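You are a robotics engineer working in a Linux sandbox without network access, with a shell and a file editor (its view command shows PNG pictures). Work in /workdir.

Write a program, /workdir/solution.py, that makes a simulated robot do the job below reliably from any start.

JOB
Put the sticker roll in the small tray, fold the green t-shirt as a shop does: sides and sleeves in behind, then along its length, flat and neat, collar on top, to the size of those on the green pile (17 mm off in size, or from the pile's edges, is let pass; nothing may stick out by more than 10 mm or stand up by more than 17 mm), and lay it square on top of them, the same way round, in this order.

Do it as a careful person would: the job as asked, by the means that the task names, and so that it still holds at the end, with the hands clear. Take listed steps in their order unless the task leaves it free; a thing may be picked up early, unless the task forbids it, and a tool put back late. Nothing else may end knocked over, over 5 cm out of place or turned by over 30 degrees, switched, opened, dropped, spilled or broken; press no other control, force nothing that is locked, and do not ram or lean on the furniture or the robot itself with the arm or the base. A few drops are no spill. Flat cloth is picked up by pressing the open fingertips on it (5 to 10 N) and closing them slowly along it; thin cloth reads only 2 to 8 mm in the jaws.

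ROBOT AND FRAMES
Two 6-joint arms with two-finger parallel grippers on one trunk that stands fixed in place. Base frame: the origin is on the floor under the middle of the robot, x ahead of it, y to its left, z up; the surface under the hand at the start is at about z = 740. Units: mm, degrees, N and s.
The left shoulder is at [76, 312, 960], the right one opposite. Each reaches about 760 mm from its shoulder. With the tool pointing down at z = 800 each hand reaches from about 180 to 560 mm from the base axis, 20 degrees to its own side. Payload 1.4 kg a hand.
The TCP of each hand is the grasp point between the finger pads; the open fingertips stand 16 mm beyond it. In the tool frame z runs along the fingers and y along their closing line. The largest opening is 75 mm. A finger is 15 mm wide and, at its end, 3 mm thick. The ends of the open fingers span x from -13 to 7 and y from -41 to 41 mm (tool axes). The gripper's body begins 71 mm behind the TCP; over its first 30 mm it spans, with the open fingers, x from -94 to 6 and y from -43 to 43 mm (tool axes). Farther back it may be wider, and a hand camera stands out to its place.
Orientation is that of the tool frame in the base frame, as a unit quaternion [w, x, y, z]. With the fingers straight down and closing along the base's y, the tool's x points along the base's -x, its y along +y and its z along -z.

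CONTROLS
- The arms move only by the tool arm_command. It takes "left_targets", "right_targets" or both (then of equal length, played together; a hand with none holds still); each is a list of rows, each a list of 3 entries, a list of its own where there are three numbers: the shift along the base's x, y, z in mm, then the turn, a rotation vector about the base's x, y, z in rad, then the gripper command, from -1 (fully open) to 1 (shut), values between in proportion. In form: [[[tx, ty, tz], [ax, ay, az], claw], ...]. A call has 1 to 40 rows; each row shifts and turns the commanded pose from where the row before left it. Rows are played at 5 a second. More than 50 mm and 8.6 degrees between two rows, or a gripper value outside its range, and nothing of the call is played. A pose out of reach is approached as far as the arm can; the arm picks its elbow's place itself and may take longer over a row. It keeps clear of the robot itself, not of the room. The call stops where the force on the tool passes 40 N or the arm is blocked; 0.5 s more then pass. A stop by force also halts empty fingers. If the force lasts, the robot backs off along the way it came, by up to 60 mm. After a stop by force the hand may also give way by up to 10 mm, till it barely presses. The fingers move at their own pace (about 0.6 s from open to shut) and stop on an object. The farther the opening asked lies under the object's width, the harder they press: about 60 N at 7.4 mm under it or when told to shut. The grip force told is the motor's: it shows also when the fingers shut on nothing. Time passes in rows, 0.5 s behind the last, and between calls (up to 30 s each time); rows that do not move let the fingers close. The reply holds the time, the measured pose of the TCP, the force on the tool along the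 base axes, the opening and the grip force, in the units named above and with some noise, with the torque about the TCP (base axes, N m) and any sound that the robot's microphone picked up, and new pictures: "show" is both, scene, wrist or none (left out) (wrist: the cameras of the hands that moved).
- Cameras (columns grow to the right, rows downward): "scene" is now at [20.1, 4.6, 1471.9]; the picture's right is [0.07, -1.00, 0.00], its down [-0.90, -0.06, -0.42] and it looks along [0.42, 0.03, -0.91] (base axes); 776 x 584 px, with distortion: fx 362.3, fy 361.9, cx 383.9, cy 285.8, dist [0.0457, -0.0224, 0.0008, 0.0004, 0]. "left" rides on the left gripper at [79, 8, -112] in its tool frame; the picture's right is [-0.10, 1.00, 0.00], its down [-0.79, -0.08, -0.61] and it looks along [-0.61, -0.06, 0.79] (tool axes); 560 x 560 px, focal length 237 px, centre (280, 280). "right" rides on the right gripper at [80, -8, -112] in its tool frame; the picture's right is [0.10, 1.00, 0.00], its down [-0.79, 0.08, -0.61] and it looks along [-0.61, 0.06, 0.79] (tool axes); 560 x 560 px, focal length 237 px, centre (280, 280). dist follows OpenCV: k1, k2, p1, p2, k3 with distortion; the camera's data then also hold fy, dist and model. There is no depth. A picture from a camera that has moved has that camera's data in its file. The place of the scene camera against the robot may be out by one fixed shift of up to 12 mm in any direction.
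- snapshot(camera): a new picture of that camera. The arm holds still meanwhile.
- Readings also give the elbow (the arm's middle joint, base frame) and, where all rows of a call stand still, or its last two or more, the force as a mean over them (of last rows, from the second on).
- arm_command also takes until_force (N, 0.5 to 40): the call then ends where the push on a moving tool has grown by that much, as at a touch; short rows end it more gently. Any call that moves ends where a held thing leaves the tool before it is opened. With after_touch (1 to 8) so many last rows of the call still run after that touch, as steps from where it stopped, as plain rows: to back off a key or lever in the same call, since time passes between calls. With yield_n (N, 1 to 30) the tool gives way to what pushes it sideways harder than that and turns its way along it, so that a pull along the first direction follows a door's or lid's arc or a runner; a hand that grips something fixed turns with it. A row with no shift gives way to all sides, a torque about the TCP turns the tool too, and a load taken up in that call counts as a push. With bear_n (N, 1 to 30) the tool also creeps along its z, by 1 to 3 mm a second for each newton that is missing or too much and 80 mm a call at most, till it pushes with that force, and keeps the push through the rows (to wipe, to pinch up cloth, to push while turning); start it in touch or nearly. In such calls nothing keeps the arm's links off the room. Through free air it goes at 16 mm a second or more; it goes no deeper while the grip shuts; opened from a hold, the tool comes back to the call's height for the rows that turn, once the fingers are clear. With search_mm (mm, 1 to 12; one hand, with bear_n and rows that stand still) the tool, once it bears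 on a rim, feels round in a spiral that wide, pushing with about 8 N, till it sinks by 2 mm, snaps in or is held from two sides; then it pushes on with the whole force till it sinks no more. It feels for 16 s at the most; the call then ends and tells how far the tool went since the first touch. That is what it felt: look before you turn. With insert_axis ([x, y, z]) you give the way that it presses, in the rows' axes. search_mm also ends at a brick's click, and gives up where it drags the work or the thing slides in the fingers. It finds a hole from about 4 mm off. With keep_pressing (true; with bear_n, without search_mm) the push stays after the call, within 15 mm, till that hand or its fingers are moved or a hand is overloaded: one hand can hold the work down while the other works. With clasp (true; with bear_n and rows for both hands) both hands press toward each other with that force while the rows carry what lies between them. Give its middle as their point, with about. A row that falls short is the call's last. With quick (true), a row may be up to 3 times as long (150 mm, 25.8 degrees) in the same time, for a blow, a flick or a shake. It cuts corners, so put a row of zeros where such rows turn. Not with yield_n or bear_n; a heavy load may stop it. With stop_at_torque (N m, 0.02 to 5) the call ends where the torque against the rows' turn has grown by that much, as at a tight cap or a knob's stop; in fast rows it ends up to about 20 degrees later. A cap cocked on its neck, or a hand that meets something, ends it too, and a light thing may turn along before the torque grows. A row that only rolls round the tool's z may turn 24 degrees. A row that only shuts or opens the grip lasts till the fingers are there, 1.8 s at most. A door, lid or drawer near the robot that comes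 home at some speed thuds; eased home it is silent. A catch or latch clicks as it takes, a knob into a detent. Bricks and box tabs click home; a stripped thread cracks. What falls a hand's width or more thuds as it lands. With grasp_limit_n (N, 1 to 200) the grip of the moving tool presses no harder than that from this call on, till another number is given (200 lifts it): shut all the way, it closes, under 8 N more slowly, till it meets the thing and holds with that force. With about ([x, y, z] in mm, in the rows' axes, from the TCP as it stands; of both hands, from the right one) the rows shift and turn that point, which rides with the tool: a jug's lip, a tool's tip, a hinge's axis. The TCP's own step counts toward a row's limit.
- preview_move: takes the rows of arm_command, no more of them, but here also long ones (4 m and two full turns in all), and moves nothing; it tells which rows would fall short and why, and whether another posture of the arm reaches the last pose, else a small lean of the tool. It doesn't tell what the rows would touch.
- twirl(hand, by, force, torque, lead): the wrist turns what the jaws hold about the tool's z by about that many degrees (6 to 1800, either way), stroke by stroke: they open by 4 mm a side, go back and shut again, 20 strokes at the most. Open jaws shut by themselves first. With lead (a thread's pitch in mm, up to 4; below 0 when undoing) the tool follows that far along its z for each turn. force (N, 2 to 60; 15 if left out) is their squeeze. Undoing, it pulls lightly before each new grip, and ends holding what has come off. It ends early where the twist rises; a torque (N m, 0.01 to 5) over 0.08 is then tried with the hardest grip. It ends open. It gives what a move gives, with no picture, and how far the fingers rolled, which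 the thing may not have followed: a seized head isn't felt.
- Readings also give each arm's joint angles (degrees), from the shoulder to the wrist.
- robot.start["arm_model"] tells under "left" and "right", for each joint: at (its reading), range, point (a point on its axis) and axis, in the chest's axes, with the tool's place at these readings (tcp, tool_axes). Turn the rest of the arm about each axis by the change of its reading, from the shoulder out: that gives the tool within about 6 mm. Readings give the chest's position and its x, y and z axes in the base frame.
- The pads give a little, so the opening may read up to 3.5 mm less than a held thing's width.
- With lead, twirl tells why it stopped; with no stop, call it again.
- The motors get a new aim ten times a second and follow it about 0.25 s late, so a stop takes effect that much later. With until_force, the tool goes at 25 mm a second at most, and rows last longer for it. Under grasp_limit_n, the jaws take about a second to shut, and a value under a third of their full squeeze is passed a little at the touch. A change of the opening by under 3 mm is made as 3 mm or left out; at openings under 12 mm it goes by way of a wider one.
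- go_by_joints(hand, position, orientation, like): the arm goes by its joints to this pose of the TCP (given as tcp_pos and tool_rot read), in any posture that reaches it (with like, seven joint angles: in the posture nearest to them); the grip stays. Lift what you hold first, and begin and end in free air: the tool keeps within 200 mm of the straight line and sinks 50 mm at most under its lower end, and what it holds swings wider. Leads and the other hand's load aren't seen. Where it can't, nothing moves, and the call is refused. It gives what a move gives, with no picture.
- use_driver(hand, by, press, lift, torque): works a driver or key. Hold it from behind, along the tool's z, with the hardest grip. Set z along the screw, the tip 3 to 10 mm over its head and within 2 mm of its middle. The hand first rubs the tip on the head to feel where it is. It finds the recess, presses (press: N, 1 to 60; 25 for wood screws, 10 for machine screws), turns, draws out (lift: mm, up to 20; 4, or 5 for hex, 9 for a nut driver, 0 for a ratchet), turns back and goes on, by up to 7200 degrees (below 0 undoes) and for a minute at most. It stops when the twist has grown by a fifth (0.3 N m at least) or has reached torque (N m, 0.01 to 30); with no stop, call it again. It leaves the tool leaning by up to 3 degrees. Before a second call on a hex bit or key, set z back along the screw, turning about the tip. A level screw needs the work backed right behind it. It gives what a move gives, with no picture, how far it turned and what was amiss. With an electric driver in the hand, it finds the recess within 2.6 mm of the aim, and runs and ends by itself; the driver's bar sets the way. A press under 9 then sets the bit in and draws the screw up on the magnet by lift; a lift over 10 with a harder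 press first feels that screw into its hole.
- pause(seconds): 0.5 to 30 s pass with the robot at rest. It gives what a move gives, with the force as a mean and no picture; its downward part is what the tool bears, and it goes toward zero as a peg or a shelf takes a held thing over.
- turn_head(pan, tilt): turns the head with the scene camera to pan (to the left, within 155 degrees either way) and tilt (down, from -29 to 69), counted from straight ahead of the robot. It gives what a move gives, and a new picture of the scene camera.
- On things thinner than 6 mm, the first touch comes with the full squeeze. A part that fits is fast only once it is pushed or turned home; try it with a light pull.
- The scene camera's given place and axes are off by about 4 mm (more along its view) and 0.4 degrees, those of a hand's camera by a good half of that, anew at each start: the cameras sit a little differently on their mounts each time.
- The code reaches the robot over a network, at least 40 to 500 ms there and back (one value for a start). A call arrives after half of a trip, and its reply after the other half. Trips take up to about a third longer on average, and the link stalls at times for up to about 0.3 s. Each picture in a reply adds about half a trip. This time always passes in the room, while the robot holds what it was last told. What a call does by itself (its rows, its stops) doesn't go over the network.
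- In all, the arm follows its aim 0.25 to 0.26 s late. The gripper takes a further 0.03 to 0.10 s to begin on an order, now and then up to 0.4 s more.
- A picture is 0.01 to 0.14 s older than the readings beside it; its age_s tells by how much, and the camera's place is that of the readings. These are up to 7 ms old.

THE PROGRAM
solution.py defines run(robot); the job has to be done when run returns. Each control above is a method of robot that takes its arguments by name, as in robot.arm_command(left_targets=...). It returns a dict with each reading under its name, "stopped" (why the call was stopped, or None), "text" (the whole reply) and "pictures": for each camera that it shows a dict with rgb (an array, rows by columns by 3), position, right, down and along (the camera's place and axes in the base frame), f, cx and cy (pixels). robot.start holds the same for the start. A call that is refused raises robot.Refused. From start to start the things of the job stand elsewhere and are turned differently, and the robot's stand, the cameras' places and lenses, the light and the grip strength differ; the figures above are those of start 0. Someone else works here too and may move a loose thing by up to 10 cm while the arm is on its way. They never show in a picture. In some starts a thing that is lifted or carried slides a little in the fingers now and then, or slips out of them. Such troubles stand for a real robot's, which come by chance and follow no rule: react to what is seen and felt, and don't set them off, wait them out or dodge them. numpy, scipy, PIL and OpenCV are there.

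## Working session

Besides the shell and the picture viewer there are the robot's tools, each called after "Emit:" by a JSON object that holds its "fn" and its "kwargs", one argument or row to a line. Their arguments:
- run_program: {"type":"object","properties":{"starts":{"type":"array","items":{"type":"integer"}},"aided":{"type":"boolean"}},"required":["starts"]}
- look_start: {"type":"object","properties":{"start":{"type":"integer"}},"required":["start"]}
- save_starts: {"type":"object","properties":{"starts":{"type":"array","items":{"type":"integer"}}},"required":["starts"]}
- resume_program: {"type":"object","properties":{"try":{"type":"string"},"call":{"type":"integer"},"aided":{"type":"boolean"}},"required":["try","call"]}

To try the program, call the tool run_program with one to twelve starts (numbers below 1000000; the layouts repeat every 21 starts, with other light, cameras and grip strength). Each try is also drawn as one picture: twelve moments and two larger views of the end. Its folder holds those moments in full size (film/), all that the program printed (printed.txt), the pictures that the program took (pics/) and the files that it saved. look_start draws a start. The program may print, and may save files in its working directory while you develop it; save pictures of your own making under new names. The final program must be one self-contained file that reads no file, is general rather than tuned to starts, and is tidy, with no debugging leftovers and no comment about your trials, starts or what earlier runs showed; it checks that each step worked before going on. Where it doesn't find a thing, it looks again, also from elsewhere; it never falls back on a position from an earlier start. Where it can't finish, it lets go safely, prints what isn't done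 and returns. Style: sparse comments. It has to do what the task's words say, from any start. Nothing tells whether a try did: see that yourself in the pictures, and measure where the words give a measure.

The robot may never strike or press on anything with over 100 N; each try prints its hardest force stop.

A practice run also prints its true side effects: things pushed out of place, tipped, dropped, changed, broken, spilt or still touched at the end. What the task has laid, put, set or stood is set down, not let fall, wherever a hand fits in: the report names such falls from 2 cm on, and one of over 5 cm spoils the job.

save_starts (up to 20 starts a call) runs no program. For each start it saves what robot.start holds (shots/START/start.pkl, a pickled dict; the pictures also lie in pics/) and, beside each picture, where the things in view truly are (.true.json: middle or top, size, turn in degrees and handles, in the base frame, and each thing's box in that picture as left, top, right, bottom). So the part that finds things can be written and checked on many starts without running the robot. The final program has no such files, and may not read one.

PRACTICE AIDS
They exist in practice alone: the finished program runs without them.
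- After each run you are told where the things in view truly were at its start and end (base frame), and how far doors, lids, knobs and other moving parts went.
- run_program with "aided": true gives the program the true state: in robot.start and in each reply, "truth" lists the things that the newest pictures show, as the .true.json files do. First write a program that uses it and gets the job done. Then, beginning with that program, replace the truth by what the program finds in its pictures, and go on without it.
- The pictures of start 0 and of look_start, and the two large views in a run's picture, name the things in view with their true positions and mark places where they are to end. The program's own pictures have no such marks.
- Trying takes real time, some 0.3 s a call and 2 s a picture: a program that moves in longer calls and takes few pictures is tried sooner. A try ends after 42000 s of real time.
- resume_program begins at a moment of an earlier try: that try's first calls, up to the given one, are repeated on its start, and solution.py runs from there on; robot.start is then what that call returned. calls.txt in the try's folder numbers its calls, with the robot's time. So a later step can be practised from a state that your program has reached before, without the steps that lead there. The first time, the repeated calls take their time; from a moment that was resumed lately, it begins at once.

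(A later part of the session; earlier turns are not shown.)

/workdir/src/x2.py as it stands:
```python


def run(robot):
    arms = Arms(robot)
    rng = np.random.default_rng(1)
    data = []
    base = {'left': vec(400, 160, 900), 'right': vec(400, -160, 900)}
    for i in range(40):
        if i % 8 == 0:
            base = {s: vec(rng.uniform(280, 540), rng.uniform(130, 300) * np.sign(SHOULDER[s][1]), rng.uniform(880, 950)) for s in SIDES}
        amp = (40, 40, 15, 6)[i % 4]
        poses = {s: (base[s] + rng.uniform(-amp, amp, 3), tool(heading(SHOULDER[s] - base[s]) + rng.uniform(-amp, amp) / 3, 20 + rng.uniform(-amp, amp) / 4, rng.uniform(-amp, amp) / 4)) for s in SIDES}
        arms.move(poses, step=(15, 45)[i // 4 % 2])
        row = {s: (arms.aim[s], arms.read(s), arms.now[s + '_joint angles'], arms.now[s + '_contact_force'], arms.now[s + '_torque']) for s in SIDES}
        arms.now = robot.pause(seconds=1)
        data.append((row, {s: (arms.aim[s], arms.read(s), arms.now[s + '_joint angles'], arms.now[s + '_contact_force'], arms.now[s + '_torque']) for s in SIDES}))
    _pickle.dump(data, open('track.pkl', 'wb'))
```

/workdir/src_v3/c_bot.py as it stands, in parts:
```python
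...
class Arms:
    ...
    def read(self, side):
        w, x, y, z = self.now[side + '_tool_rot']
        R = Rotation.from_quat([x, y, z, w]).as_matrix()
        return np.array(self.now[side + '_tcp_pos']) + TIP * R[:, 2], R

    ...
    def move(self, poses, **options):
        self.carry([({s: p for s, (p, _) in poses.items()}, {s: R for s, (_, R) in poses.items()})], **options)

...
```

```bash
cd /workdir && cat src/a_geo.py src/c_bot.py
```

```text
import math
import re

import cv2
import numpy as np
from scipy import ndimage as ndi
from scipy.optimize import least_squares
from scipy.spatial.transform import Rotation

SIDES = ('left', 'right')
UP = np.array([0.0, 0.0, 1.0])
TABLE = 740.0
CLOTH = TABLE + 3
TIP = 16.0
PILE_LENGTH, PILE_WIDTH = 229.0, 189.0
SHOULDER = {'left': np.array([60.0, 300.0, 960.0]), 'right': np.array([60.0, -300.0, 960.0])}


class Failed(Exception):
    pass


# ---------------------------------------------------------------- geometry

def vec(*a):
    return np.array(a, float)


def unit(v):
    return np.asarray(v, float) / np.linalg.norm(v)


def at(p, z):
    return vec(p[0], p[1], z)


def way(deg):
    return vec(np.cos(np.radians(deg)), np.sin(np.radians(deg)), 0)


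def heading(v):
    return float(np.degrees(np.arctan2(v[1], v[0])))


def wrap(deg, period=360.0):
    return (deg + period / 2) % period - period / 2


def spin(rotvec):
    return cv2.Rodrigues(np.asarray(rotvec, float))[0]


def tool(towards, pitch=0.0, roll=0.0):
    """Fingers down, camera side at heading `towards`. Pitch leans the wrist to the camera side,
    roll tips the hand about that heading."""
    x = way(towards)
    down = np.stack([x, np.cross(-UP, x), -UP], 1)
    return spin(x * np.radians(roll)) @ down @ spin([0, -np.radians(pitch), 0])


def turn_between(R, R0):
    return cv2.Rodrigues(R @ R0.T)[0].ravel()


def as_read(tip, R, error):
    return tip - error[:3], spin(-error[3:]) @ R


# Balls that stand for fingers, gripper, wrist, forearm and camera.
RADII = vec(20, 32, 40, 42, 38, 40, 41, 38, 55, 42, 42, 42, 42, 18)


def arm_shape(side, tip, R):
    """Room left to each limit of the arm, about in degrees, and the middles of its balls."""
    x, z = R[:, 0], R[:, 2]
    wrist = tip - 44 * x - (166.3 + TIP) * z
    w = wrist - SHOULDER[side]
    r = math.hypot(w[0], w[1])
    e, n = vec(w[0] / r, w[1] / r, 0), vec(-w[1] / r, w[0] / r, 0)
    pitch = math.atan2(z @ e, -z[2])
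    f, o = e * math.sin(pitch) - UP * math.cos(pitch), e * math.cos(pitch) + UP * math.sin(pitch)
    roll = math.atan2(o @ R[:, 1], -o @ x)
    r, h = r - 74 * math.sin(pitch) - 20, w[2] + 74 * math.cos(pitch)
    span = math.hypot(r, h)
    bend = math.acos(max(-1, min(1, (span ** 2 - 264.0 ** 2 - 252.2 ** 2) / (2 * 264.0 * 252.2))))
    shoulder = math.atan2(r, h) - math.atan2(252.2 * math.sin(bend), 264.0 + 252.2 * math.cos(bend))
    room = vec((514 - span) / 1.5, 158 - math.degrees(bend), 88 - abs(166.2 - math.degrees(pitch + shoulder + bend)),
               75 - abs(math.degrees(math.asin(z @ n))), 120 - abs(math.degrees(roll)), 85 - abs(heading(e)))
    knuckle, back = wrist - 74 * f, -(e * math.sin(shoulder + bend) + UP * math.cos(shoulder + bend))
    balls = [wrist + 42 * x + 165 * z, wrist + 30 * x + 122 * z, wrist + 22 * x + 82 * z, wrist - 22 * x + 82 * z, wrist + 38 * z,
             wrist, wrist + 61 * o + 5 * f, wrist + 55 * o - 40 * f, knuckle, *(knuckle + d * back for d in (60, 120, 180, 240)),
             wrist + 123 * x + 54 * z]
    return room, np.array(balls)


def joint_motions(side, tip, R):
    """Shift and turn of the fingertips for one radian of each joint."""
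    balls = arm_shape(side, tip, R)[1]
    wrist, knuckle = balls[5], balls[8]
    e = unit(at(wrist - SHOULDER[side], 0))
    n = np.cross(UP, e)
    joints = [(UP, SHOULDER[side]), (n, SHOULDER[side] + 20 * e), (n, knuckle + 252.2 * unit(balls[9] - knuckle)),
              (n, knuckle), (np.cross(n, unit(wrist - knuckle)), wrist), (R[:, 2], wrist)]
    return np.array([np.r_[np.cross(axis, tip - p), axis] for axis, p in joints]).T


def give(side, tip, R, force):
    """Shift and turn by which the soft joints give way when the fingertips press down with this force."""
    J = joint_motions(side, tip, R)
    torque = J[2] * force / 1000
    return J @ (np.repeat([0.011, 0.06], 3) * np.sign(torque) * np.maximum(np.abs(torque) - 0.3, 0))


class Calibration:
    """Estimates, from the hand cameras' views, how the fingertips truly lie against their readings:
    an offset at each joint and camera mount, and a shift, turn and scale of the scene camera's map."""

    def __init__(self):
        arm = [1.5, 1.5, 1.5, 2, 2, 2] + [2] * 3 + [0.3] * 3
        self.normal = np.diag(1 / vec(*arm, *arm, 8, 8, 3, 0.4, 0.8, 0.3, 0.3) ** 2)
        self.evidence = np.zeros(31)
        self.state = np.zeros(31)

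    def design(self, side, tip, R, mount):
        A, i, lever = np.zeros((6, 31)), 12 * SIDES.index(side), tip - vec(420, -50, TABLE)
        A[:, i:i + 6] = np.radians(joint_motions(side, tip, R))
        if mount:
            A[:3, i + 6:i + 9], A[3:, i + 9:i + 12] = R, np.radians(R)
        A[:3, 24:27], A[:3, 28] = np.eye(3), lever / 100
        A[:, [27, 29, 30]] = np.radians([np.r_[np.cross(axis, lever), axis] for axis in (UP, way(0), way(90))]).T
        return A

    def error(self, side, tip, R, mount=False):
        return self.design(side, tip, R, mount) @ self.state

    def add(self, side, tip, R, M, y):
        """Takes in equations M @ error = y of unit spread."""
        A = M @ self.design(side, tip, R, True)
        slack = np.diag(np.repeat([1.5, np.radians(0.4)], 3) ** 2)
        weighted = A.T @ np.linalg.inv(np.eye(len(M)) + M @ slack @ M.T)
        self.normal += weighted @ A
        self.evidence += weighted @ y
        self.state = np.linalg.solve(self.normal, self.evidence)


def shortfalls(poses, errors, blocks, spare):
    """How far the poses come short of room at the joints, the table, the blocks on it, the robot's own deck and each other."""
    short, both = [], []
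    for side, (tip, R) in poses.items():
        room, c = arm_shape(side, *as_read(tip, R, errors[side]))
        deck = np.hypot(np.maximum(c[:, 0] - 168, 0), np.maximum(c[:, 2] - 862, 0)) - RADII
        above = (c[:, 2] + errors[side][2] - RADII - TABLE)[2:]
        short += [spare - room, spare - deck / 1.5, (10 + spare - above) / 2]
        true = tip + (c - tip + errors[side][:3]) @ spin(errors[side][3:]).T
        both.append([c, true])
        for top, u, length, width in blocks:
            d = true[2:] - top
            outside = np.maximum([np.abs(d @ u) - length / 2, np.abs(d @ np.cross(UP, u)) - width / 2, d[:, 2]], 0)
            short.append(spare + 2 - (np.linalg.norm(outside, axis=0) - RADII[2:]) / 1.5)
    if len(both) == 2:
        gaps = np.min([np.linalg.norm(a[:, None] - b, axis=2) for a, b in zip(*both)], 0) - RADII[:, None] - RADII
        short.append(spare + 2 - gaps[1:].ravel() / 1.5)
    return np.maximum(np.concatenate(short), 0)


def fit_hands(tips, wanted, errors, blocks, before=None, level=False, spare=8.0):
    """Orientations near the wanted ones that the arms can take, and what is still lacking.
    With level, the two fingertips of a hand stay at one height."""
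    sides = list(tips)
    before = before or wanted

    def poses(x):
        return {s: (tips[s], spin(np.radians(x[3 * i:3 * i + 3])) @ before[s]) for i, s in enumerate(sides)}

    def cost(x):
        p = poses(x - 100)
        off = [np.degrees(turn_between(p[s][1], wanted[s])) for s in sides]
        return np.concatenate(off + [0.3 * (x - 100), 8 * shortfalls(p, errors, blocks, spare), [1000 * level * p[s][1][2, 1] for s in sides]])

    best = poses(least_squares(cost, np.full(3 * len(sides), 100.0), diff_step=1e-4, ftol=1e-3, max_nfev=30).x - 100)
    return best, shortfalls(best, errors, blocks, 0).max()


def project(cam, P):
    d = np.asarray(P, np.float32) - np.float32(cam['position'])
    z = np.maximum(d @ np.float32(cam['along']), 1.0)
    x, y = d @ np.float32(cam['right']) / z, d @ np.float32(cam['down']) / z
    if cam.get('dist') is not None:
        k1, k2, p1, p2, k3 = map(float, cam['dist'])
        r = np.minimum(x * x + y * y, 2.5)
        s = 1 + r * (k1 + r * (k2 + r * k3))
        x, y = x * s + 2 * p1 * x * y + p2 * (r + 2 * x * x), y * s + p1 * (r + 2 * y * y) + 2 * p2 * x * y
    return np.stack([cam['f'] * x + cam['cx'], cam.get('fy', cam['f']) * y + cam['cy']], -1).astype(np.float32)


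def rays(cam, uv):
    uv = np.asarray(uv, float).reshape(-1, 1, 2)
    K = np.array([[cam['f'], 0, cam['cx']], [0, cam.get('fy', cam['f']), cam['cy']], [0, 0, 1]], float)
    dist = np.zeros(5) if cam.get('dist') is None else np.asarray(cam['dist'], float)
    xy = cv2.undistortPoints(uv, K, dist).reshape(-1, 2)
    return xy[:, :1] * cam['right'] + xy[:, 1:] * cam['down'] + cam['along']


def onto(origin, directions, z):
    return origin + directions * ((z - origin[2]) / np.minimum(directions[:, 2], -1e-3))[:, None]



# ---------------------------------------------------------------- moving

def claw(mm):
    return float(np.clip(1 - mm / 37.5, -1, 1))


def homeward(side, tip):
    """The orientation with the fingers down and the camera toward the shoulder."""
    return tool(heading(SHOULDER[side] - tip))


class Arms:
    """Moves the fingertips in the scene camera's frame, allowing for each arm's last measured error."""

    def __init__(self, robot):
        self.robot = robot
        self.now = robot.start
        self.grip = {s: 1.0 if self.now[s + '_gripper_force'] > 20 else claw(self.width(s)) for s in SIDES}
        self.calibration = Calibration()
        self.blocks = {}
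        self.aim = {s: self.read(s) for s in SIDES}

    def width(self, side):
        return self.now[side + '_gripper_width']

    def read(self, side):
        w, x, y, z = self.now[side + '_tool_rot']
        R = Rotation.from_quat([x, y, z, w]).as_matrix()
        return np.array(self.now[side + '_tcp_pos']) + TIP * R[:, 2], R

    def pose(self, side):
        tip, R = self.read(side)
        error = self.calibration.error(side, tip, R)
        return tip + error[:3], spin(error[3:]) @ R

    def camera(self, side):
        """The hand camera's newest picture, with its true place."""
        tip, R = self.read(side)
        return moved(self.now['pictures'].get(side) or self.picture(side), tip, self.calibration.error(side, tip, R, True))

    def fit(self, tips, wanted, before=None, **options):
        errors = {s: self.calibration.error(s, tips[s], (before or wanted)[s]) for s in tips}
        return fit_hands(tips, wanted, errors, self.blocks.values(), before, **options)

    def play(self, rows, **options):
        """Plays the rows and tells how many of them were completed."""
        count = len(next(iter(rows.values())))
        show = options.pop('show', None)
        for i in range(0, count, 40):
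            extra = {'show': show} if show and i + 40 >= count else {}
            self.now = self.robot.arm_command(**{s + '_targets': r[i:i + 40] for s, r in rows.items()}, **options, **extra)
            cut = self.now['stopped'] or ''.join(re.findall(r'out of reach.*', self.now['text']))
            for s, part in rows.items():
                tip, R = self.aim[s]
                tcp = tip - TIP * R[:, 2]
                for shift, turn, self.grip[s] in part[i:i + 40]:
                    tcp, R = tcp + shift, spin(turn) @ R
                tip, seen = tcp + TIP * R[:, 2], self.read(s)
                astray = np.linalg.norm(tip - seen[0]) > 12 or np.linalg.norm(turn_between(R, seen[1])) > 0.07
                self.aim[s] = seen if cut or astray or 'bear_n' in options else (tip, R)
            if cut:
                dbg_state(self, rows, options)
                return i + int((re.findall(r'row (\d+)', cut) or [1])[0]) - 1
        dbg_state(self, rows, options)
        return count

    def rows(self, route, step, turn, opening):
        """Rows through the poses of the route, and the number of rows up to each pose."""
        state, ends = dict(self.aim), []
        rows = {s: [] for s in route[0]}
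        for poses in route:
            legs = {}
            for s, pose in poses.items():
                (tip0, R0), (tip, R) = state[s], as_read(*pose, self.calibration.error(s, *pose))
                state[s] = tip, R
                legs[s] = tip - TIP * R[:, 2] - tip0 + TIP * R0[:, 2], turn_between(R, R0)
            n = int(max(max(np.linalg.norm(d) / step, np.degrees(np.linalg.norm(r)) / turn) for d, r in legs.values())) + 1
            for s, (d, r) in legs.items():
                rows[s] += [[(d / n).tolist(), (r / n).tolist(), self.grip[s] if opening is None else claw(opening)]] * n
            ends.append(len(rows[s]))
        return rows, ends

    def carry(self, stations, step=45.0, turn=8.0, opening=None, level=False, rest=0, **options):
        """stations: for each one the fingertips' places and the orientations wanted there."""
        for spare in (8, 13, 19, 26):
            before, route = {s: self.pose(s)[1] for s in stations[0][0]}, []
            for tips, wanted in stations:
                poses, lack = self.fit(tips, wanted, before, level=level, spare=spare)
                if lack > 0:
                    dbg('  lack %.1f' % lack, spare, {s: t.round() for s, t in tips.items()})
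                before = {s: R for s, (_, R) in poses.items()}
                route.append(poses)
            rows, ends = self.rows(route, step, turn, opening)
            preview = self.robot.preview_move(**{s + '_targets': r[:40] for s, r in rows.items()})['text']
            if spare < 26 and 'fall short' in preview:
                dbg('  preview', spare, preview[:260])
                continue
            rows = {s: r + [[[0, 0, 0], [0, 0, 0], r[-1][2]]] * rest for s, r in rows.items()}
            done = self.play(rows, **options)
            if done >= ends[-1] or 'until_force' in options:
                return
            if 'force' in (self.now['stopped'] or ''):
                raise Failed('a hand met something on its way')
            stations = [station for station, end in zip(stations, ends) if end > done]
        raise Failed('a place is out of reach')

    def move(self, poses, **options):
        self.carry([({s: p for s, (p, _) in poses.items()}, {s: R for s, (_, R) in poses.items()})], **options)

    def travel(self, poses, **options):
        """Through free air, the wrists turning the way that their joints allow."""
        legs = {}
        for s, (tip, R) in poses.items():
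            tip0, R0 = self.pose(s)
            legs[s] = tip0, tip, turn_between(homeward(s, tip0).T @ R0, np.eye(3)), turn_between(homeward(s, tip).T @ R, np.eye(3))
        n = int(max(max(np.linalg.norm(b - a) / 88, np.degrees(np.linalg.norm(q - p)) / 22) for a, b, p, q in legs.values())) + 1
        stations = []
        for f in np.arange(1, n + 1) / n:
            tips = {s: a + (b - a) * f for s, (a, b, _, _) in legs.items()}
            stations.append((tips, {s: homeward(s, tips[s]) @ spin(p + (q - p) * f) for s, (_, _, p, q) in legs.items()}))
        self.carry(stations, **options)

    def nudge(self, motions, openings, **options):
        """Moves the command of each hand by a shift of its fingertips and a turn, in one row for each opening."""
        rows = {}
        for s, m in motions.items():
            m = np.r_[m, 0, 0, 0][:6] / len(openings)
            shift = m[:3] - TIP * np.cross(m[3:], self.read(s)[1][:, 2])
            rows[s] = [[shift.tolist(), m[3:].tolist(), claw(mm)] for mm in openings]
        self.play(rows, **options)

    def fingers(self, sides, openings, **options):
        self.nudge({s: np.zeros(3) for s in sides}, openings, **options)

    def picture(self, camera):
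        return self.robot.snapshot(camera=camera)['pictures'][camera]

    def locate(self, side, measure):
        """Improves the calibration by what the hand's camera shows; tells whether the landmark was seen."""
        tip, R = self.read(side)
        found = measure(self.now['pictures'].get(side) or self.picture(side), tip, self.calibration.error(side, tip, R, True))
        if found:
            self.calibration.add(side, tip, R, *found)
        return bool(found)

    def park(self, sides=SIDES):
        now = {s: self.pose(s) for s in sides}
        if any(tip[2] < 860 for tip, _ in now.values()):
            self.move({s: (at(tip + 40 * unit(at(SHOULDER[s] - tip, 0)) * (tip[0] > 420), max(tip[2], 880)), R) for s, (tip, R) in now.items()})
        if len(now) == 2 and np.linalg.norm(now['left'][0] - now['right'][0]) < 300:
            self.move({s: (self.pose(s)[0] + way(90) * 90 * np.sign(SHOULDER[s][1]), self.pose(s)[1]) for s in sides})
        goal = {s: vec(230, 520 * np.sign(SHOULDER[s][1]), 930) for s in sides}
        self.travel({s: (goal[s], tool(180 + 10 * np.sign(goal[s][1]))) for s in sides})

    def overview(self):
        self.park()
        return self.picture('scene')
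```

```bash
cd /workdir && cat src/d_cloth.py src/x1.py src/dbg.py
```

```text
# ---------------------------------------------------------------- cloth

P = dict(open=34, force=10, rows=8, rel_roll=25, far_roll=15, rel_z=8, rel_open=30, over2=8, mid_open=60, mid_force=10, inset=30, lean1=15, in1=280,
         lay_roll=50, far_lean=25, lay_z=18, lay_open=35, lay_drag=8, collar=230, width=186, high1=345, drag1=25, in2=180, high2=160, dry=0,
         taut=4, mid_taut=0, lean=34, h0=0, hem_in=24, top_in=28, hem_low=0, tuft=0.45, inset2=48, z2=18, lean2=42, depth=35, alternate=1, re_open=50)


def raised(poses, height):
    return {s: (p + height * UP, R) for s, (p, R) in poses.items()}


def pinch(arms, poses, shirt, opening, force, gather=np.zeros(3), looks=(50, 24)):
    """Presses the open fingertips on the cloth and gathers it; the finger that stands toward `gather` stays in its place."""
    if np.linalg.norm(poses['left'][0] - poses['right'][0]) < 250:
        arms.travel({s: (p + vec(0, 110 * np.sign(SHOULDER[s][1]), 140), R) for s, (p, R) in poses.items()}, opening=opening)
    arms.travel(raised(poses, looks[0] + 25), opening=opening)
    for height in looks:
        arms.move(raised(poses, height), step=25, rest=1, level=True, show='wrist')
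        for s in SIDES * (not P['dry'] or TAG[0] == 'a'):
            arms.locate(s, lambda *view: fit_outline(*view, shirt.field, shirt.z, shirt.z > CLOTH))
            if shirt.z > CLOTH:
                arms.locate(s, lambda *view: shirt.print.fit(*view, 2.5))
    arms.move(raised(poses, 12), level=True)
    above = {s: arms.pose(s) for s in SIDES}
    bent = {s: give(s, *above[s], force + 1) for s in SIDES}
    arms.nudge({s: at(poses[s][0], TABLE) - above[s][0] for s in SIDES}, [opening] * 2)
    arms.nudge({s: -bent[s] for s in SIDES}, [opening] * 3, show='wrist')
    dbg_pics(arms, TAG[0] + '_press', SIDES)
    pressed = {s: arms.pose(s)[0] for s in SIDES}
    arms.nudge({s: gather * (opening / 2 - 2) + 0.01 * UP for s in SIDES}, [*np.linspace(opening, 12, P['rows'])[1:], 0], bear_n=force, insert_axis=[0, 0, -1])
    closed = {s: arms.pose(s)[0] for s in SIDES}
    arms.nudge({s: bent[s] + np.r_[8 * gather + 22 * UP, 0, 0, 0] for s in SIDES}, [0] * 4)
    arms.aim.update({s: arms.read(s) for s in SIDES})
    dbg('PINCH', TAG[0], [(s, (pressed[s] - poses[s][0]).round().tolist(), (closed[s] - poses[s][0] - gather * (opening / 2 - 2)).round().tolist(), arms.width(s)) for s in SIDES])
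    if min(arms.width(s) for s in SIDES) < 1.0:
        raise Failed('missed')
    return {s: at(closed[s], TABLE) for s in SIDES}


def let_go(arms, opening, back=50):
    arms.fingers(SIDES, [opening] * 2)
    now = {s: arms.pose(s) for s in SIDES}
    arms.move({s: (tip + back * unit(UP - R[:, 2]), R) for s, (tip, R) in now.items()}, step=25, show='wrist')
    dbg_truth(arms, 'free')
    dbg_pics(arms, TAG[0] + '_free', SIDES)


def fold_side(arms, shirt, sign, t_hem, t_top, goal=None):
    """Lifts the fold line till the side hangs free and lays it down with the side underneath."""
    hem, top = SIDES[::-sign]
    places = {hem: shirt.point(P['hem_in'], t_hem), top: shirt.point(shirt.top_at(t_top) - P['top_in'], t_top)}
    u = unit(places[top] - places[hem])
    out = np.cross(UP, u) * sign
    poses, lack = arms.fit(places, {hem: tool(heading(-u), -12), top: tool(heading(-u), P['lean1'] if goal else 25)}, level=True, spare=12)
    dbg('fold', sign, {s: p.round() for s, p in places.items()}, lack, dbg_lean(poses))
    held = pinch(arms, poses, shirt, P['open'], P['force'], -out)
    taken = {s: poses[s][1] for s in SIDES}
    middle = (places['left'] + places['right']) / 2
    reach = np.linalg.norm(places['right'] - places['left']) / 2 + P['taut']
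    shift, turn = (goal[0] + way(goal[1]) * (reach + P['hem_in']) - middle, wrap(goal[1] - heading(u))) if goal else (np.zeros(3), 0)

    def line(centre, turned, roll=0.0, dip=0.0):
        Q = spin(UP * np.radians(turn * turned))
        lean = spin(np.cross(UP, Q @ out) * np.radians(roll))
        return {hem: centre - Q @ u * reach - dip * UP, top: centre + Q @ u * reach}, {s: lean @ Q @ taken[s] for s in SIDES}

    def centre(inward, height, moved=1.0):
        return at(middle + shift * moved - spin(UP * np.radians(turn * moved)) @ out * inward, TABLE + height)

    def station(inward, height, roll, moved=1.0, dip=0.0):
        return line(centre(inward, height, moved), moved, roll, dip)

    end = P['open'] / 2 - 2
    if goal:
        roll, high, inward = P['rel_roll'], P['high1'], P['in1'] + end
        a, b = centre(200, high, 0), centre(inward, high)
        arms.carry([station(70, 90, 0, 0), station(115, 140, 0, 0), station(160, 200, 0, 0)] +
                   [line(a + (b - a) * f, f) for f in (0, 0.25, 0.5, 0.75, 1)], step=32, rest=1, show='both')
        low = P['in1'] - P['drag1']
        down = [station(inward - 15, low, 0)] + [station(end + P['drag1'] + h - 15, h, roll * (1 - h / low)) for h in (low * 0.75, low * 0.5)]
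        down += [station(end + 95, 65, roll), station(end + 45, 22, roll)]
    else:
        roll, high, inward = P['far_roll'], P['high2'], P['in2']
        end -= P['over2']
        arms.carry([station(65, 75, 0), station(105, 120, 0), station(150, high - 8, 0), station(inward, high, 0)], step=25, rest=2, show='both')
        down = [station(end + (inward - end) * f, high * f + P['rel_z'] * (1 - f), roll, dip=P['hem_low'] * d) for f, d in ((0.7, 0.7), (0.4, 1), (0.15, 0.45))]
    dbg_truth(arms, 'top')
    dbg_pics(arms, TAG[0] + '_top')
    arms.carry(down + [station(end, P['rel_z'], roll)], step=20, show='wrist')
    dbg_truth(arms, 'down')
    dbg_pics(arms, TAG[0] + '_down', SIDES)
    let_go(arms, P['rel_open'])


def push_pile(arms, pile, shift):
    """Slides the pile sideways with two fingertips at its lowest shirt."""
    across = pile.v * np.sign(shift @ pile.v)
    along = unit(shift)
    R = tool(heading(across), -14)
    touch = at(pile.middle - along * (PILE_WIDTH / 2 + 5) / (along @ across), TABLE + 8)
    start = touch - 28 * across
    arms.travel({'right': (start + 140 * UP, R)}, opening=75, rest=1, show='wrist')
    arms.locate('right', lambda *view: pile.print.fit(*view, 2.5))
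    arms.carry([({'right': start + h * UP}, {'right': R}) for h in (40, 0)], step=25, level=True)
    arms.carry([({'right': p}, {'right': R}) for p in (touch, touch + shift / 2, touch + shift)], step=12, level=True, show='wrist')
    dbg_pics(arms, 'push%d' % (across[1] > 0), ['right'])
    arms.carry([({'right': start + shift + h * UP}, {'right': R}) for h in (0, 140)], step=30)


def pile_shift(pile, strip):
    """The push that brings the pile within easy reach of the left hand and leaves it clear of the shirt."""
    along = way(heading(pile.v) + np.clip(wrap(heading(vec(400, -255, 0) - pile.middle) - heading(pile.v)), -25, 25))
    for far in range(0, 400, 5):
        middle = pile.middle + far * along
        gap = min(-strip.half - strip.local(middle + pile.v * PILE_WIDTH / 2 + pile.u * k * PILE_LENGTH / 2)[1] for k in (-1, 1))
        if gap < 30 or np.linalg.norm((middle + 122 * pile.u + 48 * pile.v - SHOULDER['left'])[:2]) < 690:
            break
    return far * along


def fold_onto_pile(arms, strip, pile):
    s_fold = strip.length - P['collar']
    edges = strip.edge_at(s_fold, 1), strip.edge_at(s_fold, -1)
    v = strip.v
    middle = strip.point(s_fold, np.mean(edges), TABLE)
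    half = (edges[0] - edges[1]) / 2
    outward = {'left': v, 'right': -v}

    def grips(inset, height, lean):
        return arms.fit({s: middle + outward[s] * (half - inset) + height * UP for s in SIDES}, {s: tool(heading(outward[s]), lean) for s in SIDES}, level=True, spare=9)[0]

    deep = grips(P['inset2'], P['z2'], P['lean2'])
    turn = wrap(heading(pile.u) - heading(strip.u))
    tuft = P['mid_open'] * P['tuft'] + P['depth']
    hang = P['collar'] - tuft - 4
    top = pile.middle[2] + 4
    low = at(pile.middle - pile.u * (113 - tuft), top + P['lay_z'])

    def station(centre, turned, roll=0.0):
        Q = spin(UP * np.radians(turn * turned)) @ spin(-v * np.radians(roll))
        grip = (deep['left'][0] + deep['right'][0]) / 2
        return {s: centre + Q @ (deep[s][0] - grip + P['mid_taut'] * outward[s]) for s in SIDES}, {s: Q @ deep[s][1] for s in SIDES}

    roll = P['lay_roll']
    tips, wanted = station(low + 110 * UP, 1, 18)
    arms.travel({s: (tips[s] + vec(0, 60 * np.sign(SHOULDER[s][1]), 10), wanted[s]) for s in SIDES}, opening=70)
    arms.carry([(tips, wanted)], rest=1, show='wrist')
    for s in SIDES:
        arms.locate(s, lambda *view: pile.print.fit(*view, 1.5))
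    arms.carry([station(low + 45 * UP, 1, 35)], rest=1, show='wrist')
    for s in SIDES:
        arms.locate(s, lambda *view: pile.print.fit(*view, 1.5))
    arms.carry([(tips, wanted)])
    arms.move({s: (tips[s] + vec(0, 90 * np.sign(SHOULDER[s][1]), 10), arms.pose(s)[1]) for s in SIDES})

    pinch(arms, grips(P['inset'], 3, P['lean']), strip, P['mid_open'], P['mid_force'], looks=(90, 45))
    arms.move(grips(P['inset'], P['z2'] + P['depth'], P['lean']), step=15, rest=1, level=True, show='wrist')
    dbg_pics(arms, 'c_tent', SIDES)
    deep = grips(P['inset2'], P['z2'], P['lean2'])
    for sides in ([['right'], ['left']] if P['alternate'] else [SIDES]):
        arms.fingers(sides, [P['re_open']])
        arms.move({s: deep[s] for s in sides}, step=15, rest=1, level=True, show='wrist')
        dbg_pics(arms, 'c_around', sides)
        arms.fingers(sides, [P['re_open'] * 0.7, P['re_open'] * 0.4, 0, 0], show='wrist')
        dbg_pics(arms, 'c_deep', sides)
    dbg('PINCH d', [(s, (arms.pose(s)[0] - deep[s][0]).round().tolist(), arms.width(s)) for s in SIDES])
    deep = {s: arms.pose(s) for s in SIDES}
    high = at(middle, top + hang + 8)
    far = at(pile.middle + pile.u * (114 + P['lay_drag']), high[2])
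    arms.carry([station(middle + 60 * UP, 0), station(middle + 140 * UP, 0), station(high, 0)], step=24, show='both')
    dbg_truth(arms, 'hang')
    dbg_pics(arms, TAG[0] + '_hang')
    arms.carry([station(high + (far - high) * f, f, P['far_lean'] * f) for f in (0.25, 0.5, 0.75, 1)], step=22, turn=6, rest=2, show='both')
    dbg_truth(arms, 'over')
    dbg_pics(arms, TAG[0] + '_over')

    far = at(far, top + hang - 12 + P['h0'])

    def lay(f):
        return station(far + (low - far) * f, 1, P['far_lean'] + (roll - P['far_lean']) * f)

    arms.carry([lay(f) for f in (0, 0.15, 0.3, 0.5, 0.7, 0.85, 1)], step=20, show='both')
    dbg_truth(arms, 'down')
    dbg_pics(arms, TAG[0] + '_down')
    let_go(arms, P['lay_open'], 40 + P['depth'])


def run(robot):
    k = dbg_layout(robot)
    i = [0, 1, 2, 3, 4, 5, 6, 7, 8, 9, 17, 13].index(k)
    V = dict(depth=(22, 36, 50)[i % 3], alternate=(1, 0)[i // 3 % 2], inset2=(44, 54)[i // 6], mid_open=(50, 70)[i % 2], lay_roll=(45, 60)[i // 2 % 2],
             in2=(180, 205)[i // 6], high2=(160, 185)[i % 2])
    P.update(V)
    dbg('PARAM', k, V)
    arms = Arms(robot)
    try:
        arms.park()
        arms.now = robot.turn_head(pan=0, tilt=60)
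        cam = arms.now['pictures']['scene']
        dbg_pic('map0', cam)
        layout = Layout(cam)
        shirt = Shirt(layout, layout.parts[0])
        pile = Stack(cam, points(layout.parts[1]).mean(0), 778)
        arms.blocks['pile'] = at(pile.middle, 782), pile.u, PILE_LENGTH, PILE_WIDTH
        dbg('pile', pile.middle, heading(pile.u), pile.width, pile.length)
        half = P['width'] / 2 + 2
        TAG[0] = 'a'
        centre = vec(450, 0, CLOTH)
        fold_side(arms, shirt, -1, -half + 10, -half, (vec(232, -35, CLOTH) - half * way(98), 8))
        cam = arms.overview()
        dbg_pic('map1', cam)
        layout = Layout(cam)
        one = Shirt(layout, layout.nearest(centre), way(8)) if not P['dry'] else dbg_fake(shirt, 228, -4, 126)
        dbg_strip(arms, one, 'one')
        TAG[0] = 'b'
        fold_side(arms, one, 1, one.edge_at(40, -1) + 168, one.edge_at(370, -1) + 184)
        cam = arms.overview()
        dbg_pic('map2', cam)
        layout = Layout(cam, CLOTH + 5)
        strip = Shirt(layout, layout.nearest(centre), one.u) if not P['dry'] else dbg_fake(shirt, 232, -35, 95)
        dbg_strip(arms, strip, 'strip')
        TAG[0] = 'c'
        shift = pile_shift(pile, strip)
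        home = pile.middle
        if np.linalg.norm(shift) > 10:
            del arms.blocks['pile']
            push_pile(arms, pile, shift)
            cam = arms.overview()
            dbg_pic('map2b', cam)
            if P['dry']:
                pile.middle = pile.middle + shift
            else:
                pile = Stack(cam, home + shift, 778)
            arms.blocks['pile'] = at(pile.middle, 782), pile.u, PILE_LENGTH, PILE_WIDTH
            dbg('PUSH', shift.round(), (pile.middle - home).round(), heading(pile.u))
        fold_onto_pile(arms, strip, pile)
        dbg_pic('map3', arms.overview())
        dbg_end(arms)
    except Failed as e:
        print('failed', TAG, e)

import time as _time, pickle as _pickle
_T0 = _time.time()
_LOG = open('log.txt', 'w')


def dbg(*a):
    print(*a, file=_LOG, flush=True)


def dbg_state(arms, rows, options):
    r = arms.now
    arms.calls = getattr(arms, 'calls', 0) + 1
    dbg(' t%.1f w%.0f n%d' % (r['time_s'], _time.time() - _T0, len(next(iter(rows.values())))), *['%s %s F%s w%.1f' % (s[0].upper(), arms.pose(s)[0].round().astype(int).tolist(), np.round(r.get(s + '_mean force', r[s + '_contact_force'])).astype(int).tolist(), r[s + '_gripper_width']) for s in rows], dbg_lean({s: arms.pose(s) for s in rows}), r['stopped'] or '', [l[:150] for l in r['text'].split('\n') if 'short' in l or 'sound' in l or 'heard' in l] or '')


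def dbg_truth(arms, tag):
    for t in arms.now.get('truth', []):
        if t['name'] == 'green t-shirt':
            dbg('TRUTH', tag, 'top', t['top_z'], 'c', t['centre'], 'own', np.array(t['own_corners']).astype(int).tolist(), 'neck', t['neck'], 'corners', np.array(t['corners'])[:, :2].astype(int).tolist())


def dbg_pic(name, cam):
    if 'rgb' in cam:
        cv2.imwrite(name + '.png', cam['rgb'][:, :, ::-1])
        import json
        json.dump({k: np.asarray(v).tolist() for k, v in cam.items() if k != 'rgb'}, open(name + '.json', 'w'))


def dbg_pics(arms, name, cams=('left', 'right', 'scene')):
    for c in cams:
        dbg_pic(name + '_' + c, arms.now['pictures'].get(c) or arms.picture(c))

_LAYOUTS = [[449, 51], [427, -12], [405, 5], [415, 85], [439, 47], [435, 8], [444, 15], [416, 119], [455, 59], [422, -74], [417, 49], [438, -67], [437, 29], [421, 31], [487, -137], [447, 44], [419, 39], [438, 66], [412, 42], [427, 90]]


def dbg_layout(robot):
    for t in robot.start.get('truth', []):
        if t['name'] == 'green t-shirt':
            return int(np.argmin(np.linalg.norm(np.array(_LAYOUTS) - t['centre'][:2], axis=1)))
    return -1



def dbg_strip(arms, sh, tag):
    I = lambda a: np.round(a).astype(int).tolist()
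    extra = ''
    for t in arms.robot.snapshot(camera='scene').get('truth', arms.now.get('truth', [])):
        if t['name'] == 'green t-shirt':
            extra = 'own %s neck %s top %s' % ([I(sh.local(c)) for c in t['own_corners']], I(sh.local(t['neck'])), t['top_z'])
    dbg('STRIP', tag, 'at', I(sh.point(225, 0)[:2]), round(heading(sh.u)), [I([sh.edge_at(s, -1), sh.edge_at(s, 1)]) for s in (30, 120, 210, 300, 380)], 'spot', I(sh.local(sh.spot)), 'len', round(sh.length), extra)


def dbg_end(arms):
    I = lambda a: np.round(a).astype(int).tolist()
    T = arms.robot.snapshot(camera='scene').get('truth', arms.now.get('truth', []))
    piles = [t for t in T if t['name'].startswith('folded')]
    if not piles:
        return dbg('END no truth')
    p = max(piles, key=lambda t: t['centre'][2])
    h = wrap(p['yaw'] + 90)
    loc = lambda c: I([(at(c, 0) - at(p['centre'], 0)) @ way(h), (at(c, 0) - at(p['centre'], 0)) @ way(h + 90)])
    for t in T:
        if t['name'] == 'green t-shirt':
            dbg('END top', t['top_z'], 'corners', [loc(c) for c in t['corners']], 'own', [loc(c) for c in t['own_corners']], 'neck', loc(t['neck']), 'centre', loc(t['centre']), 'size', t.get('size'))
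            dbg('RAW', t)


def dbg_lean(poses):
    return [(s[0], round(heading(R[:, 0])), round(np.degrees(np.arcsin(-R[2, 0]))), round(np.degrees(np.arcsin(R[2, 1])))) for s, (_, R) in poses.items()]


def dbg_fake(shirt, x, y, half):
    import copy
    f = copy.copy(shirt)
    f.origin, f.u, f.v = vec(x, y, 0), way(8), way(98)
    f.half = half
    f.edge_at = lambda s, sign, reach=12: sign * half
    f.top_at = lambda t: 428
    return f

TAG = ['']


def dbg_sides(arms, pile):
    m = pile.middle
    arms.travel({'right': (at(m - 150 * pile.v, 900), tool(heading(-pile.v), 30))}, opening=75)
    arms.move({'right': (at(m - 150 * pile.v, 790), tool(heading(-pile.v), 45))}, show='wrist', rest=1)
    dbg_pics(arms, 'side', ['right'])
    arms.park(['right'])
    arms.travel({'left': (at(m + 170 * pile.v - 60 * pile.u, 900), tool(heading(pile.v) + 20, 30))}, opening=75)
    arms.move({'left': (at(m + 160 * pile.v - 60 * pile.u, 790), tool(heading(pile.v) + 20, 45))}, show='wrist', rest=1)
    dbg_pics(arms, 'side', ['left'])
    arms.park(['left'])
```

```bash
cd /workdir && cat src/b_see.py; cat mk.sh sum.py views.sh sm.sh
```

```text
# ---------------------------------------------------------------- seeing

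GRID = vec(120, -760)
GRID_SHAPE = (760, 1420)


def top_view(cam, z, corner=GRID, shape=GRID_SHAPE):
    """The picture as it falls on the level plane at z, 1 mm a pixel; rows are x, columns y."""
    P = np.empty((*shape, 3), np.float32)
    P[..., 0] = corner[0] + np.arange(shape[0])[:, None]
    P[..., 1] = corner[1] + np.arange(shape[1])
    P[..., 2] = z
    uv = project(cam, P)
    return cv2.remap(np.ascontiguousarray(cam['rgb']), uv[..., 0], uv[..., 1], cv2.INTER_CUBIC)


def disc(r):
    return cv2.getStructuringElement(cv2.MORPH_ELLIPSE, (2 * r + 1, 2 * r + 1))


def grow(mask, r):
    op = cv2.dilate if r > 0 else cv2.erode
    return op(mask.astype(np.uint8), disc(abs(r))).astype(bool)


def opened(mask, r):
    return grow(grow(mask, -r), r)


def filled(mask):
    out = np.zeros(mask.shape, np.uint8)
    cv2.drawContours(out, cv2.findContours(mask.astype(np.uint8), cv2.RETR_EXTERNAL, cv2.CHAIN_APPROX_NONE)[0], -1, 1, -1)
    return out.astype(bool)


def blobs(mask, least):
    n, labels, stats, _ = cv2.connectedComponentsWithStats(mask.astype(np.uint8), connectivity=4)
    order = sorted(range(1, n), key=lambda i: -stats[i, cv2.CC_STAT_AREA])
    return [labels == i for i in order if stats[i, cv2.CC_STAT_AREA] >= least]


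def points(mask):
    return np.argwhere(mask) + GRID


def outline(mask):
    return points(mask & ~grow(mask, -1))


class Colours:
    def __init__(self, rgb, blur=0.7):
        r, g, b = cv2.split(cv2.GaussianBlur(rgb.astype(np.float32), (0, 0), blur))
        self.light = (r + g + b) / 3
        self.hue = (g - r) / (g + r + 20)
        self.green = (self.hue > 0.09) & (g > 1.04 * b)
        self.wood = (self.hue < -0.075) & (r > 1.25 * b) & (g < 0.84 * r)
        self.gold = (g - b) * ((g > 0.8 * r) & (r > 0.85 * g))
        self.blue = (b > 1.45 * r + 5) & (b > 1.15 * g)

    def cloth(self):
        """Green cloth, its edge taken half way between its colour and the table's."""
        core = opened(self.green, 2)
        if core.sum() < 200:
            return core
        around = grow(core, 12) & self.wood
        outside = np.median(self.hue[around]) if around.any() else -0.15
        return grow(core, 3) & (self.hue > (np.median(self.hue[core]) + outside) / 2) & (core | grow(self.wood, 6))


class Layout:
    """The green things on the table, from a picture of the scene camera."""

    def __init__(self, cam, z=CLOTH):
        self.cam = cam
        self.z = z
        self.rgb = top_view(cam, z)
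        self.colours = Colours(self.rgb, 1.0)
        green = filled(self.colours.cloth())
        near_wood = grow(opened(self.colours.wood, 3), 8)
        self.parts = []
        for core in blobs(opened(green, 8), 12000):
            part = green & grow(core, 14)
            if (near_wood & part & ~grow(part, -1)).sum() > 250:
                self.parts.append(part)

    def nearest(self, p):
        if not self.parts:
            raise Failed('no green cloth is in view')
        return min(self.parts, key=lambda m: np.linalg.norm(points(m)[::20].mean(0) - p[:2]))

    def emblem(self, part):
        """Middle of the yellow spot on the chest, if it shows."""
        gold = self.colours.gold * grow(part, -10)
        smooth = cv2.GaussianBlur(gold, (0, 0), 7)
        if smooth.max() < 27:
            return None
        return points(grow(smooth > 0.9 * smooth.max(), 18) & (gold > 0.6 * smooth.max())).mean(0)


def distance_field(mask):
    m = mask.astype(np.uint8)
    d = cv2.distanceTransform(1 - m, cv2.DIST_L2, 5) - cv2.distanceTransform(m, cv2.DIST_L2, 5)
    return cv2.GaussianBlur(d - 0.5 * np.sign(d), (0, 0), 1.5)


def sample(field, P):
    return ndi.map_coordinates(field, (P[:, :2] - GRID).T, output=float, order=1, mode='nearest')


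def cloth_edge(cam):
    """Pixels where green cloth borders on the table."""
    c = Colours(cam['rgb'])
    cloth = c.cloth()
    edge = cloth & ~grow(cloth, -1) & grow(opened(c.wood, 2), 4)
    edge[:3], edge[-3:], edge[:, :3], edge[:, -3:] = False, False, False, False
    v, u = np.nonzero(edge)
    gv, gu = np.gradient(cv2.GaussianBlur(cloth.astype(np.float32), (0, 0), 1.5))
    n = np.stack([gu[v, u], gv[v, u]], 1)
    return np.stack([u, v], 1) - 0.5 * n / (np.linalg.norm(n, axis=1, keepdims=True) + 1e-9)


def moved(cam, pivot, x):
    R = spin(x[3:])
    return dict(cam, position=pivot + x[:3] + R @ (cam['position'] - pivot), **{k: R @ cam[k] for k in ('right', 'down', 'along')})


def fit_outline(cam, pivot, guess, field, z, thick):
    """The hand's error that lays its camera's cloth edges on the known outline, as equations M @ error = y."""
    uv = cloth_edge(cam)
    view = rays(cam, uv[::max(1, len(uv) // 900)]) if len(uv) > 100 else None
    scale = np.repeat([10.0, np.radians(3)], 3)

    def ground(x):
        eye = moved(cam, pivot, x)['position']
        P = onto(eye, view @ spin(x[3:]).T, z)
        return P, P - eye

    x = np.array(guess, float)
    for gate in (28, 12, 5) if view is not None else ():
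        P, sight = ground(x)
        far = np.linalg.norm(sight, axis=1)
        use = (np.abs(sample(field, P)) < gate * np.maximum(1, far / 300)) & (far < 480)
        if thick:
            # Seen across the cloth, a thick edge hides the table behind it.
            use &= sample(field, P + 4 * sight / -sight[:, 2:]) - sample(field, P) < 1.5
        if use.sum() < 80:
            return None
        weight = 1 / np.maximum(1, (far[use] / 220) ** 2)
        fit = least_squares(lambda y: np.r_[sample(field, ground((y - 10) * scale)[0][use]) * weight, 0.5 * gate * (y - 10 - guess / scale)],
                            x / scale + 10, diff_step=1e-3, loss='cauchy', f_scale=gate / 4, max_nfev=20)
        x = (fit.x - 10) * scale
    if view is None:
        return None
    misfit = np.median(np.abs(fit.fun[:-6]))
    dbg('  outline', x[:3].round(1), np.degrees(x[3:]).round(1), 'step', (x - guess)[:3].round(1), 'n', use.sum(), 'misfit %.2f' % misfit)
    if misfit > 1.5 or np.abs((x - guess) / scale).max() > 3.2:
        return None
    M = np.linalg.qr(fit.jac[:-6] / scale, mode='r') / (20 if thick else 5)
    return M, M @ x


class Print:
    """The print on a shirt, as the scene camera sees it on the plane at z."""

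    def __init__(self, cam, part, z):
        red = top_view(cam, z)[..., 0].astype(np.float32)
        inner = grow(part, -12)
        ink = inner & (red > np.median(red[inner]) + 50)
        if ink.sum() < 300:
            raise Failed('the print on a shirt does not show')
        near = grow(ink, 14) & inner
        cells = np.argwhere(near)
        (i0, j0), (i1, j1) = cells.min(0), cells.max(0) + 1
        self.patch = np.where(near, red, np.median(red[inner]))[i0:i1, j0:j1].astype(np.float32)
        self.corner = GRID + (i0, j0)
        self.middle = at(points(ink).mean(0), z)

    def offset(self, cam, reach):
        """How far from its known place the print appears in this picture, if it shows."""
        shape = np.add(self.patch.shape, 2 * reach)
        red = top_view(cam, self.middle[2], self.corner - reach, shape)[..., 0].astype(np.float32)
        score = cv2.matchTemplate(red, self.patch, cv2.TM_CCOEFF_NORMED)
        best = np.unravel_index(score.argmax(), score.shape)
        dbg('  print', np.subtract(best, reach), 'score %.2f' % score.max())
        return at(np.subtract(best, reach), 0) if score.max() > 0.7 else None

    def fit(self, cam, pivot, guess, sigma):
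        """The line of sight to the print, as equations M @ error = y."""
        cam = moved(cam, pivot, guess)
        offset = self.offset(cam, 35)
        if offset is None:
            return None
        sight = unit(self.middle - cam['position'])
        across = (np.eye(3) - np.outer(sight, sight)) / sigma
        M = across @ np.c_[np.eye(3), np.cross(np.eye(3), self.middle - pivot).T]
        return M, M @ guess - across @ offset


def fit_line(s, t):
    """t = a + b s, without heed to strays."""
    keep = np.ones(len(s), bool)
    for _ in range(4):
        b, a = np.polyfit(s[keep], t[keep], 1)
        err = np.abs(t - a - b * s)
        keep = err < max(1.5, 2.5 * np.median(err))
    return a, b


class Shirt:
    """Frame on the lying shirt: s runs from the hem to the collar, t across, to the left of that."""

    def __init__(self, layout, part, along=None):
        self.mask = part
        self.field, self.z = distance_field(part), layout.z
        self.print = Print(layout.cam, part, layout.z)
        edge = outline(part)
        self.spot = layout.emblem(part)
        if self.spot is None:
            raise Failed("the shirt's print does not show")
        middle = points(part)[::10].mean(0)
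        angle = heading(self.spot - middle) if along is None else heading(along)
        # The hem and the sides of the lower body give the direction.
        lower = edge[(edge - middle) @ way(angle)[:2] < 20]
        tries = angle + np.arange(-25, 25, 0.5)
        angle = max(tries, key=lambda a: sum((np.bincount(((lower @ way(a + k)[:2] + 2000) / 3).astype(int)) ** 2).sum()
                                             for k in (0, 90)))
        for _ in range(2):
            self.u = way(angle)
            self.v = way(angle + 90)
            s, t = (edge - middle) @ self.u[:2], (edge - middle) @ self.v[:2]
            start, self.length = np.percentile(s, 2), s.max()
            body = (s > start + 15) & (s < start + 0.5 * (self.length - start))
            mid = (t[body].min() + t[body].max()) / 2
            lines = [fit_line(s[body & half], t[body & half]) for half in (t < mid, t > mid)]
            angle += np.degrees(np.mean([b for _, b in lines]))
        hem = np.median(s[(s < start + 15) & (np.abs(t - mid) < 70)])
        centre = np.mean([a + b * hem for a, b in lines])
        self.origin = at(middle, 0) + self.u * hem + self.v * centre
        self.length -= hem
        self.s, self.t = s - hem, t - centre
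        self.half = (lines[1][0] - lines[0][0] + (lines[1][1] - lines[0][1]) * (hem + 100)) / 2

    def point(self, s, t, z=CLOTH):
        return at(self.origin + self.u * s + self.v * t, z)

    def local(self, p):
        d = at(p, 0) - self.origin
        return d @ self.u, d @ self.v

    def edge_at(self, s, sign, reach=12):
        """t of the right (sign -1) or left (+1) edge at s."""
        t = self.t[np.abs(self.s - s) < reach] * sign
        return sign * np.median(t[t > t.max() - 12])

    def top_at(self, t):
        return self.s[np.abs(self.t - t) < 3].max()


class Stack:
    """The uppermost folded shirt of a pile: middle, direction of the collar, width and length."""

    def __init__(self, cam, near, z):
        layout = Layout(cam, z)
        part = layout.nearest(near)
        self.whole = part
        light = layout.colours.light
        bright = part & (light > 0.76 * np.median(light[part & layout.colours.green]))
        self.mask = filled(blobs(opened(bright, 5), 5000)[0])
        self.print = Print(cam, self.mask, z)
        self.spot = layout.emblem(self.mask)
        if self.spot is None:
            raise Failed('the print on the pile does not show')
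        white = points(grow(self.mask, -8) & (layout.colours.hue < 0.06))
        white = white[np.abs(np.linalg.norm(white - self.spot, axis=1) - 67) < 43]
        if len(white) < 300:
            raise Failed('the lettering on the pile does not show')
        edge = outline(self.mask)
        angle = heading(self.spot - white.mean(0))
        angle = max(angle + np.arange(-25, 25, 0.5), key=lambda a: sum(
            (np.bincount(((edge @ way(a + k)[:2] + 2000) / 5).astype(int)) ** 2).sum() for k in (0, 90)))
        middle = edge.mean(0)
        for _ in range(2):
            self.u, self.v = way(angle), way(angle + 90)
            s, t = (edge - middle) @ self.u[:2], (edge - middle) @ self.v[:2]
            body = (s > s.min() + 25) & (s < s.max() - 50)
            sides = [fit_line(s[body & half], t[body & half]) for half in (t < 0, t > 0)]
            foot = (s < s.min() + 25) & (np.abs(t) < 65)
            fold = fit_line(t[foot], s[foot])
            angle += np.degrees(sides[0][1] + sides[1][1] - fold[1]) / 3
        self.width = sides[1][0] - sides[0][0]
        self.length = s.max() - fold[0]
        self.middle = at(middle, z) + self.u * (s.max() + fold[0]) / 2 + self.v * (sides[0][0] + sides[1][0]) / 2

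#!/bin/bash
cd /workdir/src; cat a_geo.py dbg.py b_see.py c_bot.py d_cloth.py "$@" > /workdir/solution.py && python3 -m py_compile /workdir/solution.py
import sys,glob,re,ast
for d in sorted(glob.glob('runs/%s_*'%sys.argv[1]),key=lambda d:int(re.findall(r'\d+',d)[-1])):
    try: T=open(d+'/log.txt').read()
    except OSError: continue
    T=re.sub(r'np\.float64\(([^)]*)\)',r'\1',T); o=[d.split('_')[-1][5:]]
    for l in T.split('\n'):
        if l.startswith('PARAM'): o.append(re.sub(r"[{}':,]",'',l[l.index('{'):]))
        if l.startswith('PINCH'): o.append('\n   '*(l[6] in 'ac')+l[6]+' '+'/'.join(re.findall(r'\], ([\d.]+)\)',l)))
        if l.startswith('STRIP'):
            e=ast.literal_eval(l[l.index('[['):l.index(']]')+2]); own=re.findall(r'own (\[\[.*\]\])',l)
            own=ast.literal_eval(own[0]) if own else [[0,0]]*4
            o.append('w%s sp%s len%s own%s top%s'%([b-a for a,b in e] if 'strip' in l else [b-a for a,b in e[:3]],re.findall(r'spot \[\d+, (-?\d+)',l)[0],re.findall(r'len (\d+)',l)[0],[c[1] for c in own],l.split()[-1][:3]))
        if l.startswith('END top'): o.append(re.sub(r'\.0|size.*|corners ','',l))
        if 'stopped' in l and 'left the tool' not in l: o.append('STOP '+l[l.index('stopped'):][:90])
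    o.append('lack%d prev%d short%d'%(T.count('lack '),T.count('preview'),T.count('out of reach')))
    print(' '.join(o).replace(', ',','))
#!/bin/bash
cd /workdir
python3 om.py pics/m3.png 4 390 795 230 600 -520 -130 $(ls runs/$1_start*/map3.png | sort -V)
python3 om.py pics/m2.png 6 260 748 190 700 -130 150 $(ls runs/$1_start*/map2.png | sort -V)
python3 om.py pics/m1.png 6 260 743 190 700 -130 300 $(ls runs/$1_start*/map1.png | sort -V)
#!/bin/bash
# sm.sh NNN pattern
for d in $(ls -d runs/$1_start* | sort -V); do echo "== ${d##*start}"; grep -E "$2" $d/log.txt | sed -E 's/np.float64//g; s/, /,/g; s/\.0\b//g' | cut -c1-${3:-230}; done
```

```bash
cd /workdir && python3 - <<'E'
s=open('src/x2.py').read()
s=s.replace("rng.uniform(280, 540)","rng.uniform(300, 470)")
s=s.replace("        arms.move(poses, step=(15, 45)[i // 4 % 2])\n","        try:\n            arms.move(poses, step=(15, 45)[i // 4 % 2])\n        except Failed:\n            continue\n")
s=s.replace("    _pickle.dump(data","        _pickle.dump(data")
open('src/x2.py','w').write(s)
E
./mk.sh x2.py; sed -i 's/019_/020_/' t24.py; cat src/x3.py | head -60
```

```text
TAG = ['']


class Fake(Shirt):
    def __init__(self, real, centre, h, half):
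        self.__dict__.update(real.__dict__)
        self.u, self.v = way(h), way(h + 90)
        self.origin = at(centre, 0) - 225 * self.u
        self.h = half

    def edge_at(self, s, sign, reach=12):
        return sign * self.h

    def top_at(self, t):
        return 428


def run(robot):
    k = dbg_layout(robot)
    P.update(dry=28)
    arms = Arms(robot)
    try:
        arms.park()
        arms.now = robot.turn_head(pan=0, tilt=60)
        cam = arms.now['pictures']['scene']
        dbg_pic('map0', cam)
        layout = Layout(cam)
        shirt = Shirt(layout, layout.parts[0])
        pile = Stack(cam, points(layout.parts[1]).mean(0), 778)
        dbg('pile', pile.middle, heading(pile.u), pile.width, pile.length)
        half = P['width'] / 2 + 2
        flap = shirt.t.max() - half - P['open'] / 2
        TAG[0] = 'a'
        y = shirt.point(225, 0)[1]
        centre = vec(412, min(max(y, 50), y + 70), CLOTH)
        fold_side(arms, shirt, -1, -half, -half, flap, (centre - 14 * way(-80) - way(10) * (half - P['open'] / 2 + 4), -80))
        arms.park()
        one = Fake(shirt, centre, -80, half)
        TAG[0] = 'b'
        fold_side(arms, one, 1, half, half, flap)
        arms.park()
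        TAG[0] = 'c'
        fold_onto_pile(arms, one, pile)
        arms.park()
        dbg('RAW', [t for t in arms.robot.snapshot(camera='scene').get('truth', []) if 'fold' in t['name']])
    except Failed as e:
        print('failed', TAG, e)
```

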